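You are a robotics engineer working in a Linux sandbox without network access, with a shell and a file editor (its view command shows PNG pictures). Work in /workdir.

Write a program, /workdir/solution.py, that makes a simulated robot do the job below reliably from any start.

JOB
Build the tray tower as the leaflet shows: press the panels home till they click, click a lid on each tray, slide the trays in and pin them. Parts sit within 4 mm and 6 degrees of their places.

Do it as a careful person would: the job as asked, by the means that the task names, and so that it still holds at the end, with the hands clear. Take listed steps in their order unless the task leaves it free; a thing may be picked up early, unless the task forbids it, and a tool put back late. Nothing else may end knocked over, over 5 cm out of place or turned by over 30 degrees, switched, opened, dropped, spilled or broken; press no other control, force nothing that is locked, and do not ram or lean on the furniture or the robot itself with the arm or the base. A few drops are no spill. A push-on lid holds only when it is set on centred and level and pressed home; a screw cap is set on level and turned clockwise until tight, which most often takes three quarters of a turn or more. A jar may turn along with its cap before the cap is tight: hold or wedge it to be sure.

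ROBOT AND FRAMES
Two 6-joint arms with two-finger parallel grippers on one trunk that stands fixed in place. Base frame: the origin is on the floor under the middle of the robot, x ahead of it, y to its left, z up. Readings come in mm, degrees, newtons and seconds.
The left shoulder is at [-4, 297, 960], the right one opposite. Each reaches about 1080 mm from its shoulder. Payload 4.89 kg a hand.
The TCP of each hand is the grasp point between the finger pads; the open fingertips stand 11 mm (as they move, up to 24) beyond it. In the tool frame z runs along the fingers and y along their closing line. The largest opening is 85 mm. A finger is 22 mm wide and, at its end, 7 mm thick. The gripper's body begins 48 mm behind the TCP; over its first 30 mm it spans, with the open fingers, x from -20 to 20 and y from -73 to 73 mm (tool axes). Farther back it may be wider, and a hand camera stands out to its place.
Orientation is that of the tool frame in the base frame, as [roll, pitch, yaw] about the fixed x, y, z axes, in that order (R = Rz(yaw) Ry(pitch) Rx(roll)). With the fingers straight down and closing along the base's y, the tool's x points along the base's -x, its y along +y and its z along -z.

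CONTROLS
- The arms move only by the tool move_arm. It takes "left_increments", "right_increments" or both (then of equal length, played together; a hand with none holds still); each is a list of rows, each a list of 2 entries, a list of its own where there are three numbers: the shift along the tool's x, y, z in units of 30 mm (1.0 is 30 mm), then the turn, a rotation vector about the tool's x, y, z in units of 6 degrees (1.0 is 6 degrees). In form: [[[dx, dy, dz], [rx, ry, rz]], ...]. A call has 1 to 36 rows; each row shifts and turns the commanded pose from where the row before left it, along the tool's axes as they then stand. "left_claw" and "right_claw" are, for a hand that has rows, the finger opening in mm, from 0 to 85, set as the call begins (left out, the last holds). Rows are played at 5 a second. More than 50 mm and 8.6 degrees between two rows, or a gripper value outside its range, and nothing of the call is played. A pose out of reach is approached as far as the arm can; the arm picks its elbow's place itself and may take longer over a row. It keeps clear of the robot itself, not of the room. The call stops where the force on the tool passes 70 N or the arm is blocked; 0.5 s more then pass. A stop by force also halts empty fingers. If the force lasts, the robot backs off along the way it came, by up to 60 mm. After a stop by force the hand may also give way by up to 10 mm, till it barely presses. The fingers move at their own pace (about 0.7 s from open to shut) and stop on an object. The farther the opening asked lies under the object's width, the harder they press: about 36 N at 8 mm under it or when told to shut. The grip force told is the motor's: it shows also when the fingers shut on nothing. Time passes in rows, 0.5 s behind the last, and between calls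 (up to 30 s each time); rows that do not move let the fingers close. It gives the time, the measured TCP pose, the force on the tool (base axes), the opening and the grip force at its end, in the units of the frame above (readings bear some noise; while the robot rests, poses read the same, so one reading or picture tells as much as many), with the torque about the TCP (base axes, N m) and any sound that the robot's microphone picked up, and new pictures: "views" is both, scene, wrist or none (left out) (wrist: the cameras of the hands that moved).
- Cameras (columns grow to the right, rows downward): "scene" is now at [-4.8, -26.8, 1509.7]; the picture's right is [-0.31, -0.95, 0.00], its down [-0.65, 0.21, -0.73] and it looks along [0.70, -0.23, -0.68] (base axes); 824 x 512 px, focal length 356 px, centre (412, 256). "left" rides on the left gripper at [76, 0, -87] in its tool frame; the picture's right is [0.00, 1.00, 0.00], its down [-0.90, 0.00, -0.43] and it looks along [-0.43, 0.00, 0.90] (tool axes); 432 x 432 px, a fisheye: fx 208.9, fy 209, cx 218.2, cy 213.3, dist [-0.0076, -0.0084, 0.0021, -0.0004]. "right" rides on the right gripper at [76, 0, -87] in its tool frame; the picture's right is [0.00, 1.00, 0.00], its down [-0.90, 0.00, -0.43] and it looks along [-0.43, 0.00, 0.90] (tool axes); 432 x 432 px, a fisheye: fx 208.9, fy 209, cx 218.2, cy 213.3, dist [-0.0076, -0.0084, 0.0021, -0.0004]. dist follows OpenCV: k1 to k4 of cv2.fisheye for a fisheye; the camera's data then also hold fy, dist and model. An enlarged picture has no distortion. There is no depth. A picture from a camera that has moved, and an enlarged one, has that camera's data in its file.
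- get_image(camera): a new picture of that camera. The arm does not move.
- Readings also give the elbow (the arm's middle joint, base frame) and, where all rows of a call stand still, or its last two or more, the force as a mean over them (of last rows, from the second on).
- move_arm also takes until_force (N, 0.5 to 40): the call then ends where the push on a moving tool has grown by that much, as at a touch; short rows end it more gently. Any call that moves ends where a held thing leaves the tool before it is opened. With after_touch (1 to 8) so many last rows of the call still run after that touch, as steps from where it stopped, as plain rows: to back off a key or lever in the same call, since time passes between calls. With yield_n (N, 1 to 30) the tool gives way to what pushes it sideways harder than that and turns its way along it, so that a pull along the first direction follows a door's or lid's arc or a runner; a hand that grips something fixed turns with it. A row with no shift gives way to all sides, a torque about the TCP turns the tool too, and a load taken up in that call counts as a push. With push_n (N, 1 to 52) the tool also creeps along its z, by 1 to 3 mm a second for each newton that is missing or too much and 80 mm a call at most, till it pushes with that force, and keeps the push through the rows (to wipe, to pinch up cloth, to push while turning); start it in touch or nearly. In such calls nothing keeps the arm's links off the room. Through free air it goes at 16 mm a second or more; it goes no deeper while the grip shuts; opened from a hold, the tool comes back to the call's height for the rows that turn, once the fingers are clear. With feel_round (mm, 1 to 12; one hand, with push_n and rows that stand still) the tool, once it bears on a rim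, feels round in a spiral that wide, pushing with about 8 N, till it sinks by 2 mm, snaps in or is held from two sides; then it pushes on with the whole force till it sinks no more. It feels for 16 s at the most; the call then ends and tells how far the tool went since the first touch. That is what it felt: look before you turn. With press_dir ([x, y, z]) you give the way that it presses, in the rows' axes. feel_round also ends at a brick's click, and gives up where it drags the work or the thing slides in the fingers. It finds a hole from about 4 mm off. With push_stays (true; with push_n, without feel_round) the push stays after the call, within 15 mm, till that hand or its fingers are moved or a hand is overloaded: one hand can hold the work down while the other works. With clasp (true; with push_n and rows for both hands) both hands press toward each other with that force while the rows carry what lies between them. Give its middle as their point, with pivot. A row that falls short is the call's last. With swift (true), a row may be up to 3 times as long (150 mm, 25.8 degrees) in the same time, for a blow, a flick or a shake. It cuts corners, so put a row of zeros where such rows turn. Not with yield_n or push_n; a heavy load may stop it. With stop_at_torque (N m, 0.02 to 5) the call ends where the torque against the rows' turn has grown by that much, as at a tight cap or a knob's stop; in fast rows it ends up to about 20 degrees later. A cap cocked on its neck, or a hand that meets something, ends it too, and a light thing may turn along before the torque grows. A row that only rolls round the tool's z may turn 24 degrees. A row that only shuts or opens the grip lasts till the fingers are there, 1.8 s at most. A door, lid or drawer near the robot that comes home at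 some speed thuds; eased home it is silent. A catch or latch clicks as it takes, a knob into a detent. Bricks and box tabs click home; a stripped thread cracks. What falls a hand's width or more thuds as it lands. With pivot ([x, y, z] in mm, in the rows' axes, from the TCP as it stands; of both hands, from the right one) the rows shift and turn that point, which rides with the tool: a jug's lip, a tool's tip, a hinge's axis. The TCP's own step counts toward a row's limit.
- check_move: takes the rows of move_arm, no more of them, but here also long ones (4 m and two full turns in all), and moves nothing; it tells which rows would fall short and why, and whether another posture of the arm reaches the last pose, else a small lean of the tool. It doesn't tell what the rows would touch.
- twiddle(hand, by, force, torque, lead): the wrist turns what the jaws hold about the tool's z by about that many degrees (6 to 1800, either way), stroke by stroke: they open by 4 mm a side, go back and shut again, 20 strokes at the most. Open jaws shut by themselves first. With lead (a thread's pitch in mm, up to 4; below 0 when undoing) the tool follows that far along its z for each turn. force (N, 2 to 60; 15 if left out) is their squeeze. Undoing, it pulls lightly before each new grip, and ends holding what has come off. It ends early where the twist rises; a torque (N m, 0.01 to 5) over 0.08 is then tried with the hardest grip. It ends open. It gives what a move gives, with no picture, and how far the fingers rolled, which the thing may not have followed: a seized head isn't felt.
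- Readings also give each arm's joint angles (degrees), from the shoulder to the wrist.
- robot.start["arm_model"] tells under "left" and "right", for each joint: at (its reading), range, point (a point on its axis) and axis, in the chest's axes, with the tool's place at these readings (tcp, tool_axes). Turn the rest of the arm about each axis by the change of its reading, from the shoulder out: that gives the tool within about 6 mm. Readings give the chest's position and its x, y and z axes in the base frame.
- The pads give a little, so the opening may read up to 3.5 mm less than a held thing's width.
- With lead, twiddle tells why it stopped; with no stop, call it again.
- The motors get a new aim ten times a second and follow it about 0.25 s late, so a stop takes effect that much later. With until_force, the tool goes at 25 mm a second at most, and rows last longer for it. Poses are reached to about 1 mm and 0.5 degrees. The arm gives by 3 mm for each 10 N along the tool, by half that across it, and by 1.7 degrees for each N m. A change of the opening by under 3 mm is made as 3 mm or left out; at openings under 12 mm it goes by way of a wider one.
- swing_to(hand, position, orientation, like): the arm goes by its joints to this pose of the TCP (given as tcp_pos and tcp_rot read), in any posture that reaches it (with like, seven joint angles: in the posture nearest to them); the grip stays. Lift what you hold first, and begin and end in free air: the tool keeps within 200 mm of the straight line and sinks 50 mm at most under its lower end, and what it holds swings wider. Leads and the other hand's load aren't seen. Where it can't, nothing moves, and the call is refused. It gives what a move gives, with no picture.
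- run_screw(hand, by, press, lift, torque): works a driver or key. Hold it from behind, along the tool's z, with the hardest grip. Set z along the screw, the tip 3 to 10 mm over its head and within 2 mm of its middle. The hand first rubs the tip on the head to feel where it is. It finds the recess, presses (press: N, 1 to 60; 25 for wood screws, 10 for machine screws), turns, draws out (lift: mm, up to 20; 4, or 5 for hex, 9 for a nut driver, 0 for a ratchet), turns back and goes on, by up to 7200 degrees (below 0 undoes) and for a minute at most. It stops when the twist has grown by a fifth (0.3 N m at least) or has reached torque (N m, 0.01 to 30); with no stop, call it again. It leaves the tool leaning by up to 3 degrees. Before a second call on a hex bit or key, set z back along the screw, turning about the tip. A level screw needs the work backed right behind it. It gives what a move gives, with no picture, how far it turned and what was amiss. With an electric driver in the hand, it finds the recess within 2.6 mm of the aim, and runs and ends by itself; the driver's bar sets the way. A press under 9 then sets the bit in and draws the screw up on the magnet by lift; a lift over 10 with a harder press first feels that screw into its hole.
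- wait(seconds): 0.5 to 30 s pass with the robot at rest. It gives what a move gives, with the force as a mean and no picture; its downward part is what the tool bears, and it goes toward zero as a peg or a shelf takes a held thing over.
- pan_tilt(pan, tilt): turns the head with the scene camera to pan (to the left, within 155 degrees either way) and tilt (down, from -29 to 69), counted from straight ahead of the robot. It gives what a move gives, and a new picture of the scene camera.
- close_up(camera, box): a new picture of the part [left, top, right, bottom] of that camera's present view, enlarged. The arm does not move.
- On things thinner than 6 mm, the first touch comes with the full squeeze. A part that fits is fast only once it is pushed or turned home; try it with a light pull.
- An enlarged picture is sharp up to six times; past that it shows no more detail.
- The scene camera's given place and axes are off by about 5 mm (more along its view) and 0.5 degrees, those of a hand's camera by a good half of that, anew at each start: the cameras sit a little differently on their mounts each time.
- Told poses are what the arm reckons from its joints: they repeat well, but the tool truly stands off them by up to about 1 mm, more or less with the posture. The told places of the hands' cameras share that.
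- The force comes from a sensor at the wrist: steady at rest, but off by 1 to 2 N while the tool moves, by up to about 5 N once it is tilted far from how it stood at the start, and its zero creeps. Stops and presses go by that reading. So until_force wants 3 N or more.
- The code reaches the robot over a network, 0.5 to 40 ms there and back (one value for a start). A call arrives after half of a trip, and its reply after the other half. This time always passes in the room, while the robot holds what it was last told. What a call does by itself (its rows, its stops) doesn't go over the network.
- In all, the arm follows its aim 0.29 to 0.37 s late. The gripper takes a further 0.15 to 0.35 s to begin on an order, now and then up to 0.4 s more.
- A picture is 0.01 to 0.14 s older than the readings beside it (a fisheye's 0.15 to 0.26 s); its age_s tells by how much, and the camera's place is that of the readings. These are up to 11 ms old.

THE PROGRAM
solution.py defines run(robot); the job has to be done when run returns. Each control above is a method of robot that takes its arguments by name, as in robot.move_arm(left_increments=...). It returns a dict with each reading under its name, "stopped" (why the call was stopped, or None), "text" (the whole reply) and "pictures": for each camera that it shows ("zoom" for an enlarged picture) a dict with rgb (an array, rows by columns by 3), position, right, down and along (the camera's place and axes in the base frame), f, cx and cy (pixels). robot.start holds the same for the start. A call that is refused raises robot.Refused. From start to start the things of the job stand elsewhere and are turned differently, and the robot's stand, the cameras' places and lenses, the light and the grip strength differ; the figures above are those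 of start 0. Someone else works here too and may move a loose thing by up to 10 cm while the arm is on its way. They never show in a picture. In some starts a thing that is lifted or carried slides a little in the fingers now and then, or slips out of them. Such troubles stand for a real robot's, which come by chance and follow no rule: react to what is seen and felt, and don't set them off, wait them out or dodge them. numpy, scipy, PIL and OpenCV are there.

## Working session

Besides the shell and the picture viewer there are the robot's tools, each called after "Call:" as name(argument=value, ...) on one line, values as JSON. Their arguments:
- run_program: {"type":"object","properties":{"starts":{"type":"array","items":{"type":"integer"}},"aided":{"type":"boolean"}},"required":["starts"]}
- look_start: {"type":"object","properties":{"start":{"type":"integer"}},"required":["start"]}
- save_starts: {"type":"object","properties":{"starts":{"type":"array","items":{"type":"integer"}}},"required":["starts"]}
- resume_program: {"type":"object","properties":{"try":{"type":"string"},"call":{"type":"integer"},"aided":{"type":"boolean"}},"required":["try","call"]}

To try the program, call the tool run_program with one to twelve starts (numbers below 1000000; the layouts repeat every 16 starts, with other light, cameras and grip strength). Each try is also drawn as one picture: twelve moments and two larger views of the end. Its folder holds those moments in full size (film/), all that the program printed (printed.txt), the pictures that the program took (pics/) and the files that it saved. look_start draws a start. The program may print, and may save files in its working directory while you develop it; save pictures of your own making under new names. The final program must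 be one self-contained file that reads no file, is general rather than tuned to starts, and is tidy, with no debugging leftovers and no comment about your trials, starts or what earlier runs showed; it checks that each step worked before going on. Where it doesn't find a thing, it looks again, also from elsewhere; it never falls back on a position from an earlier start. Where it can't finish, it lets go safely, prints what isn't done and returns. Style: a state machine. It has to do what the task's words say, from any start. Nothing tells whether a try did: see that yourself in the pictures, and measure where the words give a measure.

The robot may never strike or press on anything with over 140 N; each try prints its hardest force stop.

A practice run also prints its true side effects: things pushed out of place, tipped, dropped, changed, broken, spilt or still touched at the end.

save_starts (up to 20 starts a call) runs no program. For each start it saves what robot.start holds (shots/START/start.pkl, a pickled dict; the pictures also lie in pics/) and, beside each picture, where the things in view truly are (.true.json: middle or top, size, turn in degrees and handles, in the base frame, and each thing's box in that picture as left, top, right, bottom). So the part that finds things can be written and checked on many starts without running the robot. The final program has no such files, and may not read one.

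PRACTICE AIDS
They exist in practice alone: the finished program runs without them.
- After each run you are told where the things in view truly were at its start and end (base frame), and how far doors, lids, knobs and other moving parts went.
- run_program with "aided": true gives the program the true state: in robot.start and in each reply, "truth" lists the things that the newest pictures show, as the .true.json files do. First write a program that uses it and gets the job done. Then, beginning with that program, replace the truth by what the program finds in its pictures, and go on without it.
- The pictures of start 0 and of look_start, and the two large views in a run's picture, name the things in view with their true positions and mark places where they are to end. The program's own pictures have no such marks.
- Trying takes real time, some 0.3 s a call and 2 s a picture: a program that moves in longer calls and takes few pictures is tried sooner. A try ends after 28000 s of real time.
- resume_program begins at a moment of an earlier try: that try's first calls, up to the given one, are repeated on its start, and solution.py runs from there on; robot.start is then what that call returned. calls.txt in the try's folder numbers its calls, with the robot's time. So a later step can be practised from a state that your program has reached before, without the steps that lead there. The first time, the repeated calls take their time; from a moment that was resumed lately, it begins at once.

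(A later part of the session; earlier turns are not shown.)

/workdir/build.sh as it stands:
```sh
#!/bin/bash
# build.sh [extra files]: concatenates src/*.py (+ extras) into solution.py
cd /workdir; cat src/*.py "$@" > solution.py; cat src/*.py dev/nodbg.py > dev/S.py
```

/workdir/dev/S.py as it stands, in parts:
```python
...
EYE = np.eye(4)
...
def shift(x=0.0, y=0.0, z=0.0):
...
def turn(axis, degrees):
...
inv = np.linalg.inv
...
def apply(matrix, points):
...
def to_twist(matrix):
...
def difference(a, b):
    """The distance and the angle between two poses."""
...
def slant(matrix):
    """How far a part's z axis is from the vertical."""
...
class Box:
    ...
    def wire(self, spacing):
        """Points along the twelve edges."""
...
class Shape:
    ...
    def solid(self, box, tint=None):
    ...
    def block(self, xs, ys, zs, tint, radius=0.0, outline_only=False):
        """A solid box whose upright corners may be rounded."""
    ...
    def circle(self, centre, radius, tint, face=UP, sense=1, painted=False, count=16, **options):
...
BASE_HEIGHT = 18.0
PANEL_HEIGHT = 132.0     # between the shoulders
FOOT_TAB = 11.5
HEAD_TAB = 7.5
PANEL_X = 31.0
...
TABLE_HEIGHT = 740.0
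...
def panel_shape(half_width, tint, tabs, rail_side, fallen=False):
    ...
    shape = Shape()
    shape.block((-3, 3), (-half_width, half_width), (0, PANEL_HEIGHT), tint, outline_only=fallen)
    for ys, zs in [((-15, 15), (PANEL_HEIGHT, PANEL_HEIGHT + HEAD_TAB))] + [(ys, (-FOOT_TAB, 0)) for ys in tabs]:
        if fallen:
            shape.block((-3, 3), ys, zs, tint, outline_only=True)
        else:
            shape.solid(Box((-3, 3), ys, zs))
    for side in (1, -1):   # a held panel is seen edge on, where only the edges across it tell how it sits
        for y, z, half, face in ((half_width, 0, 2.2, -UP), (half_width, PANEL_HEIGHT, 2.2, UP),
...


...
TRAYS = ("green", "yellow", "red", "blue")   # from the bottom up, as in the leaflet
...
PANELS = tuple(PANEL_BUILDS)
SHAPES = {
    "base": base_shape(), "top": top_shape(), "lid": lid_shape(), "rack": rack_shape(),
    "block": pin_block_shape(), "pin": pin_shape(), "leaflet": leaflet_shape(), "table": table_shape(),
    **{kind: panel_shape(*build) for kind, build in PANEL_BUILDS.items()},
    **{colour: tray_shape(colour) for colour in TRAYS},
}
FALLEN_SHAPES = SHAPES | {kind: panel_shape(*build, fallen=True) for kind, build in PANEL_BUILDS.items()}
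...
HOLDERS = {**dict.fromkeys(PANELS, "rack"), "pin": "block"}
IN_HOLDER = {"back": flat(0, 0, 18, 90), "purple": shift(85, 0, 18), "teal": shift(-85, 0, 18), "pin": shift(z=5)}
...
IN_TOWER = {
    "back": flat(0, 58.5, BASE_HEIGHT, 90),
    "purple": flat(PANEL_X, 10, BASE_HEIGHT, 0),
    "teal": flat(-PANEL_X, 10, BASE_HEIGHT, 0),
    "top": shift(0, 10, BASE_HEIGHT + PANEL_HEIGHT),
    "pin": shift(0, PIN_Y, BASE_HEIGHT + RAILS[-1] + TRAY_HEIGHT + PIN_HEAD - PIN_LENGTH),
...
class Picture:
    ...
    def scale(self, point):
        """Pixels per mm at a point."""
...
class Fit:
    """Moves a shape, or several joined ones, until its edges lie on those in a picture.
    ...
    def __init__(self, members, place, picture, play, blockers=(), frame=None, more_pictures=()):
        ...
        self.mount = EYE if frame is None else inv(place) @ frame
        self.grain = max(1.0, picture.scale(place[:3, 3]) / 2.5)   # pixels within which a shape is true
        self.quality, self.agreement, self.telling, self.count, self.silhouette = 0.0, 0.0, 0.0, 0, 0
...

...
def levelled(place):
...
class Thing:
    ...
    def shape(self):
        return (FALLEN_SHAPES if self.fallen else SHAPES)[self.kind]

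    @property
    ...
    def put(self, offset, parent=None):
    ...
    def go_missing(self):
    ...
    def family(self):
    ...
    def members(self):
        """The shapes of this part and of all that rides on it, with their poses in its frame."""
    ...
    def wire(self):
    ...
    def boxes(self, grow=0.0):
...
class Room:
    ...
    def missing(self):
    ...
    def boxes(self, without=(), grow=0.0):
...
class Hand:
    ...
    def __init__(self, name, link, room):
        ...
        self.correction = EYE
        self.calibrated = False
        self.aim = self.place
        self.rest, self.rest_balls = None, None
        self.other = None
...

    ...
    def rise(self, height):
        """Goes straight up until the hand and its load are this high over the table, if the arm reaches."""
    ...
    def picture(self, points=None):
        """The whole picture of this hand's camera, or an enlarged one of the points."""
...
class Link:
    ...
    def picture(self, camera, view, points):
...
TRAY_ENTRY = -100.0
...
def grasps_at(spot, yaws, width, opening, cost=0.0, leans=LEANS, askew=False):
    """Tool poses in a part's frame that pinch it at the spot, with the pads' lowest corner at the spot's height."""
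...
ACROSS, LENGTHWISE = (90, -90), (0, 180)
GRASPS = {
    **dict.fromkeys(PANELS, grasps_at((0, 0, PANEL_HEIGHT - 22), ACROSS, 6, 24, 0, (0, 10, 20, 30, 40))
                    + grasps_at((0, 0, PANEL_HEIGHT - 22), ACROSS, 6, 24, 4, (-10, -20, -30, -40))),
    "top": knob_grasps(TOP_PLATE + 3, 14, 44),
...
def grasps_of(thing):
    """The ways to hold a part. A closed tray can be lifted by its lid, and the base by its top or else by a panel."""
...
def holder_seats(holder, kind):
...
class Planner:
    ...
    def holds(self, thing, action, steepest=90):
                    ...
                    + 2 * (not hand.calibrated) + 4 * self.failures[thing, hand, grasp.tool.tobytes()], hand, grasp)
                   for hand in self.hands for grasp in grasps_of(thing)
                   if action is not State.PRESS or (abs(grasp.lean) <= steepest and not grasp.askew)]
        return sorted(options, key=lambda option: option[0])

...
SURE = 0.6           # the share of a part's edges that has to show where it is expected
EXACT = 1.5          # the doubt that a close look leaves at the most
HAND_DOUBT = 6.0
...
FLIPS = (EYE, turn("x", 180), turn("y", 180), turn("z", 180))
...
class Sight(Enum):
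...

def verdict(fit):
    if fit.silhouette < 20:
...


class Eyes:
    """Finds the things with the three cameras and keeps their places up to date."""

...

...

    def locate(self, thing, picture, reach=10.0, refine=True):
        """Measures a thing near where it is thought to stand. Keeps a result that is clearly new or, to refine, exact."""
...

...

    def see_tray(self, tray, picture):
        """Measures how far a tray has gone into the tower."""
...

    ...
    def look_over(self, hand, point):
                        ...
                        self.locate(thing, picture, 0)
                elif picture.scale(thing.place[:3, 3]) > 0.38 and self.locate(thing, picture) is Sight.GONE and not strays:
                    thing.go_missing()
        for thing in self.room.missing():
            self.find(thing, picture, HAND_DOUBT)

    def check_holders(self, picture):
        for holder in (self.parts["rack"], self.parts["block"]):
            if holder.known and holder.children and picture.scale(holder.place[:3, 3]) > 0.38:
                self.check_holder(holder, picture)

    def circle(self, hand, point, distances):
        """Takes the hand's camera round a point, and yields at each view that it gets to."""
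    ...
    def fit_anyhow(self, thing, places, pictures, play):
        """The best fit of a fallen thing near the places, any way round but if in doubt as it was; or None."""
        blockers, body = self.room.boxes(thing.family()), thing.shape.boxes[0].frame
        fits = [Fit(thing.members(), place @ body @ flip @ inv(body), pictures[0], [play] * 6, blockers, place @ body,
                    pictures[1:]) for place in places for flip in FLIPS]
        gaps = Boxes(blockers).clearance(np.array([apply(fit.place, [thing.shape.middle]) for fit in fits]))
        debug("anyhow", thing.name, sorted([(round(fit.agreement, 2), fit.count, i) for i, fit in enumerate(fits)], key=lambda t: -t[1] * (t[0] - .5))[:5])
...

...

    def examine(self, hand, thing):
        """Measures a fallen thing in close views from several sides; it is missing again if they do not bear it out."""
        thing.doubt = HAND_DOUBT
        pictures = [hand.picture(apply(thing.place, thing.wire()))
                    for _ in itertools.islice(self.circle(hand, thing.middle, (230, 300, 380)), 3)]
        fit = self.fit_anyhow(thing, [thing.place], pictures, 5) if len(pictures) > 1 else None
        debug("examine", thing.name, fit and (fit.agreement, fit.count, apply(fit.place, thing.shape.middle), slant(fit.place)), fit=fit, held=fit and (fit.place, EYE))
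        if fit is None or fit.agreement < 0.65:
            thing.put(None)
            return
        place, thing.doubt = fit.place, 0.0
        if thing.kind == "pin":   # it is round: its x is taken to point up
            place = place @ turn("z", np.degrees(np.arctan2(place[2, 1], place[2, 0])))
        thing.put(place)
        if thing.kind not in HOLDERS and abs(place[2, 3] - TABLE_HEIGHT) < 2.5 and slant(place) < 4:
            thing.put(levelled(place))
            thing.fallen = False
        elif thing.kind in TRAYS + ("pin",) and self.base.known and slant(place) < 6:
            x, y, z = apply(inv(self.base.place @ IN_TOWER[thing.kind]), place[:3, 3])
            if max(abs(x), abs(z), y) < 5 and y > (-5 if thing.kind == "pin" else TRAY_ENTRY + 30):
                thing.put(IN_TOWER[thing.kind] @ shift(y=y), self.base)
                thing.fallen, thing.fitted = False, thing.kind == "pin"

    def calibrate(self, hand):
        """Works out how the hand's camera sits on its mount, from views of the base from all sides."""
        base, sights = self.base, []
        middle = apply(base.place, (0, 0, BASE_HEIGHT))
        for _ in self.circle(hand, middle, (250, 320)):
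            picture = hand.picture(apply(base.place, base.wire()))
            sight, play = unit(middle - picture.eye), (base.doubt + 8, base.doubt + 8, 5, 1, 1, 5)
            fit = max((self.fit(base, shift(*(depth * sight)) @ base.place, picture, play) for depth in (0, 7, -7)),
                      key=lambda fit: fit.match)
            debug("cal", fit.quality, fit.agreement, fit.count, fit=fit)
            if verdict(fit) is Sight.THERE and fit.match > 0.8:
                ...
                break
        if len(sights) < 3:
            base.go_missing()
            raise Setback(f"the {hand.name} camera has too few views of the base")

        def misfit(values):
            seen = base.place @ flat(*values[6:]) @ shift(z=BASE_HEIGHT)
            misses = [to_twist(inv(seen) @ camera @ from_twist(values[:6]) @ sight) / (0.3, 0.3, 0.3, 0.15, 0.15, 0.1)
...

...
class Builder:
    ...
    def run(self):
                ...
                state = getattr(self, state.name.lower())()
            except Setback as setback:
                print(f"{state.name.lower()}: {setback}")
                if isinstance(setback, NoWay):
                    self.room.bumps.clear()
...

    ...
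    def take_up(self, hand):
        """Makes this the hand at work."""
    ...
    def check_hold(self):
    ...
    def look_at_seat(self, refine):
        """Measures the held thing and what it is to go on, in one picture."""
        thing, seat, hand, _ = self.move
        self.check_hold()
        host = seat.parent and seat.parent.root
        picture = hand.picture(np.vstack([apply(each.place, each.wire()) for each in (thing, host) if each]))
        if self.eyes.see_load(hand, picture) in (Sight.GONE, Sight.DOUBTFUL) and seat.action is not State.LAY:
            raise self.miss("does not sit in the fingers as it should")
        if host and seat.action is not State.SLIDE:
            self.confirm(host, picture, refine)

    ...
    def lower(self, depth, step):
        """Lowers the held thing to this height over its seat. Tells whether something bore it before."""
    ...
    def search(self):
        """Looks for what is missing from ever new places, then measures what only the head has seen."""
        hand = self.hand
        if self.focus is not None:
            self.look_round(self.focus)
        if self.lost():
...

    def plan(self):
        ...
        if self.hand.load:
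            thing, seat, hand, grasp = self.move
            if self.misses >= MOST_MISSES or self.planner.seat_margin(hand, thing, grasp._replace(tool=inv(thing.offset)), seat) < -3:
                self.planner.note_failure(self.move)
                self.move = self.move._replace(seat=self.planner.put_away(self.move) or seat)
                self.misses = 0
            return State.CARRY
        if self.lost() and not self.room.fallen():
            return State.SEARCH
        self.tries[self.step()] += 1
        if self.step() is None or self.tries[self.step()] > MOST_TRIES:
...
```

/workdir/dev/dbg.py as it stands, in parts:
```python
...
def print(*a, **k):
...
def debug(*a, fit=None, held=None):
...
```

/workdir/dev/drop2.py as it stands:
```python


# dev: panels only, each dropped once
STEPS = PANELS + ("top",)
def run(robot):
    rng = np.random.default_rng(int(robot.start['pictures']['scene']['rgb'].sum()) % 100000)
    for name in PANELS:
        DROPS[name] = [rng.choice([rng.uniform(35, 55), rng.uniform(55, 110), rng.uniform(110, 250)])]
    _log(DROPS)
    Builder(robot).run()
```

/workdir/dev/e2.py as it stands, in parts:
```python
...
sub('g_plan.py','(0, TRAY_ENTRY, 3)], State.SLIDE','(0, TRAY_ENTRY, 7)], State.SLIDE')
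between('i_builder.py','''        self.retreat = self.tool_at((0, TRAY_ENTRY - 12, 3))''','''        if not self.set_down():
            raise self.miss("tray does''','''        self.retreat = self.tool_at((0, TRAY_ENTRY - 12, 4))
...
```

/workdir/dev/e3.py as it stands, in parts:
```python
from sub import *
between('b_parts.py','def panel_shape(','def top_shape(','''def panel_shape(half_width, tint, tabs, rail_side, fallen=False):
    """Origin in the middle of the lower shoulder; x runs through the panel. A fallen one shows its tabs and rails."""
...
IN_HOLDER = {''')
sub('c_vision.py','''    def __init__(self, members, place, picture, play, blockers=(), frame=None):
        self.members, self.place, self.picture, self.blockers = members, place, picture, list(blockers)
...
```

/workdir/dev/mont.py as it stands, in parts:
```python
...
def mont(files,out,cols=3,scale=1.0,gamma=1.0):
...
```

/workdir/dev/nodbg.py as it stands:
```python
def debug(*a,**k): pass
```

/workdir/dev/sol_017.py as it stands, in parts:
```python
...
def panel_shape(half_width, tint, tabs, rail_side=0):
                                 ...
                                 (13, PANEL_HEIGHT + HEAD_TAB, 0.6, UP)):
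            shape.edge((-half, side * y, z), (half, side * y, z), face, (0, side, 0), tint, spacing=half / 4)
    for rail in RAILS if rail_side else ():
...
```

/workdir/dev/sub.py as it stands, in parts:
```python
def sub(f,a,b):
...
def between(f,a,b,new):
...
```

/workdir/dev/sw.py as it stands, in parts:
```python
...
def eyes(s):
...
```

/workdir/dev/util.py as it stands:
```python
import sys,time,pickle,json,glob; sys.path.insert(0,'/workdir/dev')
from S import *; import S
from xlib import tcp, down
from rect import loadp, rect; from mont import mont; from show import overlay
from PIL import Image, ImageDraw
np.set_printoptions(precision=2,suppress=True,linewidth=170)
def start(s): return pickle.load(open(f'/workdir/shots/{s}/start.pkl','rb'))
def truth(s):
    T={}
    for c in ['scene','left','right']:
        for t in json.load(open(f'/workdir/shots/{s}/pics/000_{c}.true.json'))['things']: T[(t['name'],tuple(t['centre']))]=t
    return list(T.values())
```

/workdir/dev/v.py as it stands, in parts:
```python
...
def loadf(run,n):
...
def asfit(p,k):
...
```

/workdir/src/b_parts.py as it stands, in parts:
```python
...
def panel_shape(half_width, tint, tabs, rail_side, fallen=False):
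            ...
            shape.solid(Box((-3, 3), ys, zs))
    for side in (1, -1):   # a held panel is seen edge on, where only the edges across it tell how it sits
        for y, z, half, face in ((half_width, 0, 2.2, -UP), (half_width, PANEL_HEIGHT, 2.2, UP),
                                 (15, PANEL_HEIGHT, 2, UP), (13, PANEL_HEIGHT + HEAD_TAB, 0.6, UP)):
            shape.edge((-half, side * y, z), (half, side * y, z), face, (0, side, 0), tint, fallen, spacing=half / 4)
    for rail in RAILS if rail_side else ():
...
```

View /workdir/m0.png

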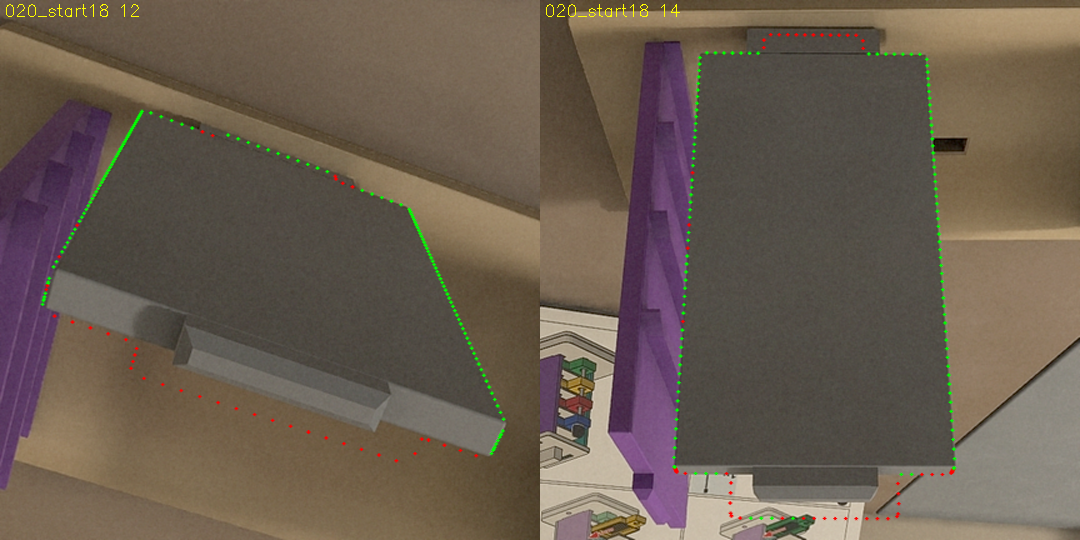

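```bash
cd /workdir && rm -rf src_ctx9 && cp -r src src_ctx9 && cd dev && cat sub.py && cat > e1.py <<'EOF'
from sub import *
B,C,F,G,H,I=[f'../src/{n}.py' for n in ('b_parts','c_vision','f_motion','g_plan','h_eyes','i_builder')]
sub(B,'''    for ys, zs in [((-15, 15), (PANEL_HEIGHT, PANEL_HEIGHT + HEAD_TAB))] + [(ys, (-FOOT_TAB, 0)) for ys in tabs]:
        if fallen:
            shape.block((-3, 3), ys, zs, tint, outline_only=True)
        else:
            shape.solid(Box((-3, 3), ys, zs))
''','''    for ys, root, tip in [((-15, 15), PANEL_HEIGHT, PANEL_HEIGHT + HEAD_TAB)] + [(ys, 0, -FOOT_TAB) for ys in tabs]:
        taper = tip - 2.5 * np.sign(tip)
        if fallen:
            shape.block((-3, 3), ys, sorted((root, taper)), tint, outline_only=True)
            shape.block((-1, 1), (ys[0] + 2, ys[1] - 2), sorted((taper, tip)), tint, outline_only=True)
        else:
            shape.solid(Box((-3, 3), ys, (root, tip)))
''')
sub(C,"self.grain = max(1.0, picture.scale(place[:3, 3]) / 2.5)","self.grain = np.clip(picture.scale(place[:3, 3]) / 2.5, 1, 6)")
sub(F,'''        return (FALLEN_SHAPES if self.fallen else SHAPES)[self.kind]
''','''        stands = self.parent is None and self.known and slant(self.place) < 20
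        return (FALLEN_SHAPES if self.fallen and not stands else SHAPES)[self.kind]
''')
sub(F,'''        self.calibrated = False
''','''        self.calibrated = False
        self.usable = True
''')
sub(G,'''for hand in self.hands for grasp in grasps_of(thing)
''','''for hand in self.hands if hand.usable for grasp in grasps_of(thing)
''')
# ---- eyes
between(H,'def verdict(fit):','class Eyes:','''def verdict(fit, least=20):
    if fit.silhouette < least:
        return Sight.HIDDEN
    return Sight.THERE if fit.match > SURE else Sight.DOUBTFUL if fit.match > 0.42 else Sight.GONE


def nearest_home(holder, part, place):
    """The pose of a part in its holder that is turned the most like the place."""
    return min(holder_seats(holder, part.kind), key=lambda seat: difference(seat.place(), place)[1]).offset


''')
between(H,'    def locate(self','    def see_tray(self','''    def locate(self, thing, picture, reach=10.0, refine=True, least=20):
        """Measures a thing near where it should stand. Keeps a result that is clearly new or, to refine, exact."""
        reach += thing.doubt
        place = thing.place if thing.fallen else levelled(thing.place)
        fit = self.fit(thing, place, picture, (reach, reach, 1.5, 0.1, 0.1, 2 + reach / 3))
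        if thing.fallen:
            near = self.fit(thing, place, picture, (2.5, 2.5, 2.5, 1, 1, 1))
            fit = near if near.match > fit.match - 0.05 else fit
        debug("locate", thing.name, to_twist(inv(thing.place) @ fit.place)[[0, 1, 2, 5]], fit.quality, fit.agreement, fit.silhouette, fit.spread[[0, 1, 5]], fit=fit)
        doubt = 3 * fit.spread[:2].max()
        distance, angle = difference(thing.place, fit.place)
        moved = distance > doubt + thing.doubt + (2.5 if refine else 7) or angle > 90
        if verdict(fit) is Sight.THERE and (moved or (refine and doubt < max(thing.doubt, EXACT))):
            thing.put(fit.place)
            thing.doubt = doubt if doubt > EXACT else 0.0
        return verdict(fit, least)

    def check_holder(self, holder, picture, wanted=None):
        """Notes which parts have left the rack or the block, or have fallen back in. The wanted one has to show."""
        def seen(part, offset):
            return Fit([(SHAPES[part.kind], EYE)], bare.place @ offset, picture, (2, 2, 1, 1, 1, 1),
                       self.room.boxes([part], 1))

        bare = Fit([(holder.shape, EYE)], holder.place, picture, (10, 10, 1.5, 0.1, 0.1, 5),
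                   self.room.boxes([holder], 1))
        if verdict(bare) is not Sight.THERE:
            return
        strays = [part for part in self.room.missing() if HOLDERS.get(part.kind) == holder.kind]
        for part in holder.children[:]:
            fit = seen(part, part.offset)
            debug("holder", part.name, fit.match, fit.silhouette, fit=fit)
            if verdict(fit, 60) is Sight.GONE or (part is wanted and verdict(fit) in (Sight.GONE, Sight.DOUBTFUL)):
                part.go_missing()
        for part in strays:
            home = IN_HOLDER[part.kind] if part.fallen else nearest_home(holder, part, part.last)
            fit = seen(part, home)
            debug("rehome", part.name, fit.match, fit.silhouette, fit=fit)
            if fit.match > 0.82 and fit.silhouette > 50:
                part.put(home, holder)
                part.fallen, part.doubt = False, 0.0

    def see_load(self, hand, picture, droop=8):
        """Measures how the held thing sits in the fingers. It counts as having slid only where that shows clearly.

        droop is the angle by which it may have swung down under its own weight.
        """
        load, pads = hand.load, hand.place @ shift(*hand.pinch)
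        down = -pads[2, :3] * (1, 0, 1)
        blockers = self.room.boxes(load.family(), 1)
        drops, stiffness = ((0, 5), 0.003) if load.fallen else ((0, 5, 10, -5, -10), 0.02)
        tilts = np.copysign(1, np.cross(apply(inv(pads), load.middle), down)[1]) * np.arange(-8, droop + 1, 4)

        def attempt(drop, tilt, play):
            start = pads @ shift(*(drop * down)) @ turn("y", tilt) @ inv(pads) @ load.place
            return Fit(load.members(), start, picture, play, blockers, hand.place)

        def clearness(fit):
            return 0.6 * fit.telling + 0.4 * fit.agreement

        def mark(fit):
            twist = to_twist(inv(pads) @ fit.place @ inv(load.place) @ pads)
            drop = twist[:3] @ down
            way = max(drop, -1.5 * drop) + 2.5 * np.linalg.norm(twist[:3] - drop * down)
            return (clearness(fit) - 0.012 * way - stiffness * abs(twist[4]) - 0.02 * (fit is not firm)
                    - 0.3 * (fit.count < firm.count / 3))

        fit = firm = attempt(0, 0, (1.5, 0.7, 1.5, 0.4, 1, 0.4))
        if clearness(firm) < 0.92:
            fit = max([firm] + [attempt(drop, tilt, (2, 0.7, 3, 0.4, 2.5, 0.4)) for drop in drops for tilt in tilts],
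                      key=mark)
        debug("load", load.name, "firm" if fit is firm else "slid", to_twist(inv(hand.place) @ fit.place @ inv(load.offset)), clearness(firm), clearness(fit), fit.agreement, fit.count, fit=fit, held=(hand.place, load.offset))
        if fit.count < 20:
            return Sight.HIDDEN
        if fit.agreement < 0.45:
            return Sight.DOUBTFUL
        load.put(inv(hand.place) @ fit.place, hand)
        return Sight.THERE

''')
sub(H,'''                elif picture.scale(thing.place[:3, 3]) > 0.38 and self.locate(thing, picture) is Sight.GONE and not strays:
                    thing.go_missing()
''','''                elif picture.scale(thing.place[:3, 3]) > 0.38:
                    if self.locate(thing, picture, least=45) is Sight.GONE and not strays:
                        thing.go_missing()
''')
sub(H,"if holder.known and holder.children and picture.scale","if holder.known and picture.scale")
sub(H,'''        fits = [Fit(thing.members(), place @ body @ flip @ inv(body), pictures[0], [play] * 6, blockers, place @ body,
                    pictures[1:]) for place in places for flip in FLIPS]
''','''        starts = [place @ body @ flip @ inv(body) for place in places for flip in FLIPS]
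        fits = [Fit(thing.members(), start, pictures[0], [play] * 6, blockers, start @ body, pictures[1:])
                for start in starts if thing.kind not in PANELS or slant(start) < 150]
''')
between(H,'    def examine(self','    def calibrate(self','''    def examine(self, hand, thing):
        """Measures a fallen thing in close views from several sides; it is missing again if they do not bear it out."""
        thing.doubt = HAND_DOUBT
        pictures = [hand.picture(apply(thing.place, thing.wire()))
                    for _ in itertools.islice(self.circle(hand, thing.middle, (230, 300, 380, 460)), 3)]
        fit = self.fit_anyhow(thing, [thing.place], pictures, 5) if pictures else None
        debug("examine", thing.name, len(pictures), fit and (fit.agreement, fit.count, apply(fit.place, thing.shape.middle), slant(fit.place)), fit=fit, held=fit and (fit.place, EYE))
        if fit is None or fit.agreement < 0.65:
            thing.put(None)
            return
        place, thing.doubt = fit.place, 0.0
        if thing.kind == "pin":   # it is round: its x is taken to point up
            place = place @ turn("z", np.degrees(np.arctan2(place[2, 1], place[2, 0])))
        thing.put(place)
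        if slant(place) < 6:
            self.note_landing(thing)

    def note_landing(self, thing):
        """Notes whether a thing that has landed upright stands on the table, in its holder or in the tower."""
        place, holder = thing.place, self.parts.get(HOLDERS.get(thing.kind))
        if not holder and abs(place[2, 3] - TABLE_HEIGHT) < 2.5 and slant(place) < 4:
            thing.put(levelled(place))
            thing.fallen = False
        elif holder and holder.known and difference(holder.place @ IN_HOLDER[thing.kind], place)[0] < 3:
            thing.put(nearest_home(holder, thing, place), holder)
            thing.fallen = False
        elif thing.kind in TRAYS + ("pin",) and self.base.known:
            x, y, z = apply(inv(self.base.place @ IN_TOWER[thing.kind]), place[:3, 3])
            if max(abs(x), abs(z), y) < 5 and y > (-5 if thing.kind == "pin" else TRAY_ENTRY + 30):
                thing.put(IN_TOWER[thing.kind] @ shift(y=y), self.base)
                thing.fallen, thing.fitted = False, thing.kind == "pin"

''')
sub(H,'''        if len(sights) < 3:
            base.go_missing()
''','''        if len(sights) < 3:
            if hand.other.calibrated:
                hand.usable = False
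            else:
                base.go_missing()
''')
sub(H,"for _ in self.circle(hand, middle, (250, 320)):","for _ in self.circle(hand, middle, (250, 320, 400)):")
# ---- builder
sub(I,'''            except Setback as setback:
                print(f"{state.name.lower()}: {setback}")
''','''            except Exception as setback:   # whatever went wrong, the hand has to let go safely and get clear
                print(f"{state.name.lower()}: {setback}")
                debug(*([] if isinstance(setback, Setback) else ["CRASH", __import__("traceback").format_exc()]))
''')
sub(I,'''        hand = self.hand
        if self.focus is not None:
''','''        if not self.hand.usable:
            self.take_up(self.hand.other)
        hand = self.hand
        if self.focus is not None:
''')
sub(I,'''        thing, seat, hand, _ = self.move
        self.focus = seat.place()[:3, 3]
        if thing.fallen:
            hand.rise(160)
            self.check_hold()
            self.eyes.see_load(hand, hand.picture())
''','''        thing, seat, hand, grasp = self.move
        self.focus = seat.place()[:3, 3]
        if thing.fallen:
            hand.rise(160)
            self.check_hold()
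            thing.fallen = thing.kind not in PANELS or grasp.width > PANEL_THICKNESS
        if thing.fallen:
            self.eyes.see_load(hand, hand.picture(), droop=48)
''')
sub(B,'''PANEL_HEIGHT = 132.0     # between the shoulders
''','''PANEL_HEIGHT = 132.0     # between the shoulders
PANEL_THICKNESS = 6.0
''')
sub(G,'''grasps_at((0, 0, PANEL_HEIGHT - 22), ACROSS, 6, 24, 0, (0, 10, 20, 30, 40))
                    + grasps_at((0, 0, PANEL_HEIGHT - 22), ACROSS, 6, 24, 4, (-10, -20, -30, -40))),''','''grasps_at((0, 0, PANEL_HEIGHT - 22), ACROSS, PANEL_THICKNESS, 24, 0, (0, 10, 20, 30, 40))
                    + grasps_at((0, 0, PANEL_HEIGHT - 22), ACROSS, PANEL_THICKNESS, 24, 4, (-10, -20, -30, -40))),''')
EOF
python3 e1.py && cd .. && ./build.sh dev/dbg.py && cd dev && cat > t1.py <<'EOF'
from v import *
ims=[]
for n in (12,14):
    p=loadf('020_start18',n); f=asfit(p,0); body=SHAPES['back'].boxes[0].frame
    P=f.place@body@turn('y',180)@inv(body)
    for sh in (FALLEN_SHAPES['back'],SHAPES['back']):
        g=Fit([(sh,EYE)],P,p,[3]*6,f.blockers,P@body); print(n,g.agreement,g.count,apply(g.place,sh.middle),slant(g.place)); ims.append(draw([g],1.1))
mont(ims,'/workdir/m0.png',4)
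EOF
python3 t1.py
```

```text
def sub(f,a,b):
    f='/workdir/src/'+f; s=open(f).read(); assert s.count(a)==1,(f,a,s.count(a)); open(f,'w').write(s.replace(a,b))
def between(f,a,b,new):
    f='/workdir/src/'+f; s=open(f).read(); i=s.index(a); j=s.index(b,i); open(f,'w').write(s[:i]+new+s[j:])
12 0.8833333333333333 180 [748.49  31.06 831.98] 0.16997265013841045
12 0.8375634517766497 197 [748.73  31.01 831.29] 0.12807060197203923
14 0.6893203883495146 206 [748.31  30.9  831.5 ] 0.5763630828917438
14 0.7777777777777778 198 [748.46  30.88 831.37] 0.2112050678616383
```

View /workdir/m0.png

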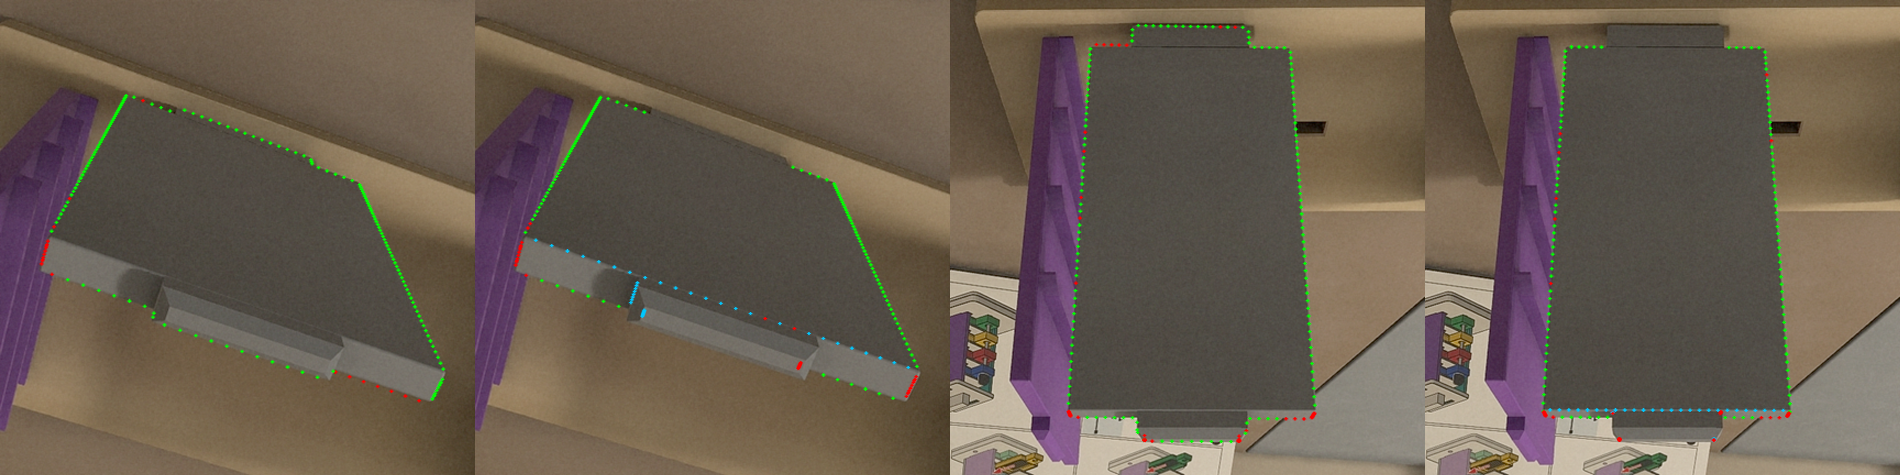

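```bash
cd /workdir/dev && cat > e2.py <<'EOF'
from sub import *
sub('b_parts.py','''    for side in (1, -1):   # a held panel is seen edge on, where only the edges across it tell how it sits
''','''    for side in () if fallen else (1, -1):   # a held panel is seen edge on: only the edges across it tell how it sits
''')
sub('b_parts.py',"face, (0, side, 0), tint, fallen, spacing=half / 4)","face, (0, side, 0), tint, spacing=half / 4)")
sub('h_eyes.py',"home = IN_HOLDER[part.kind] if part.fallen else nearest_home(holder, part, part.last)","home = nearest_home(holder, part, part.last)")
EOF
python3 e2.py && cd .. && ./build.sh dev/dbg.py dev/drop.py dev/drop2.py && python3 -m pyflakes solution.py | head; cat > dev/lg.sh <<'EOF'
#!/bin/bash
# lg.sh RUN : the log without routine lines
cut -c1-${W:-190} /workdir/runs/$1/log.txt | sed 's/np.float64//g; s/\([0-9]\.[0-9][0-9]\)[0-9]*/\1/g' | grep -v "^   \(cal\|find\|table\|locate\|holder\|down\|press\|grip\|lift\|anyhow\|slide\|--\|midway\|calibrated\) \|^ *$"
EOF
chmod +x dev/lg.sh
```

```text
python3.13: No module named pyflakes
```

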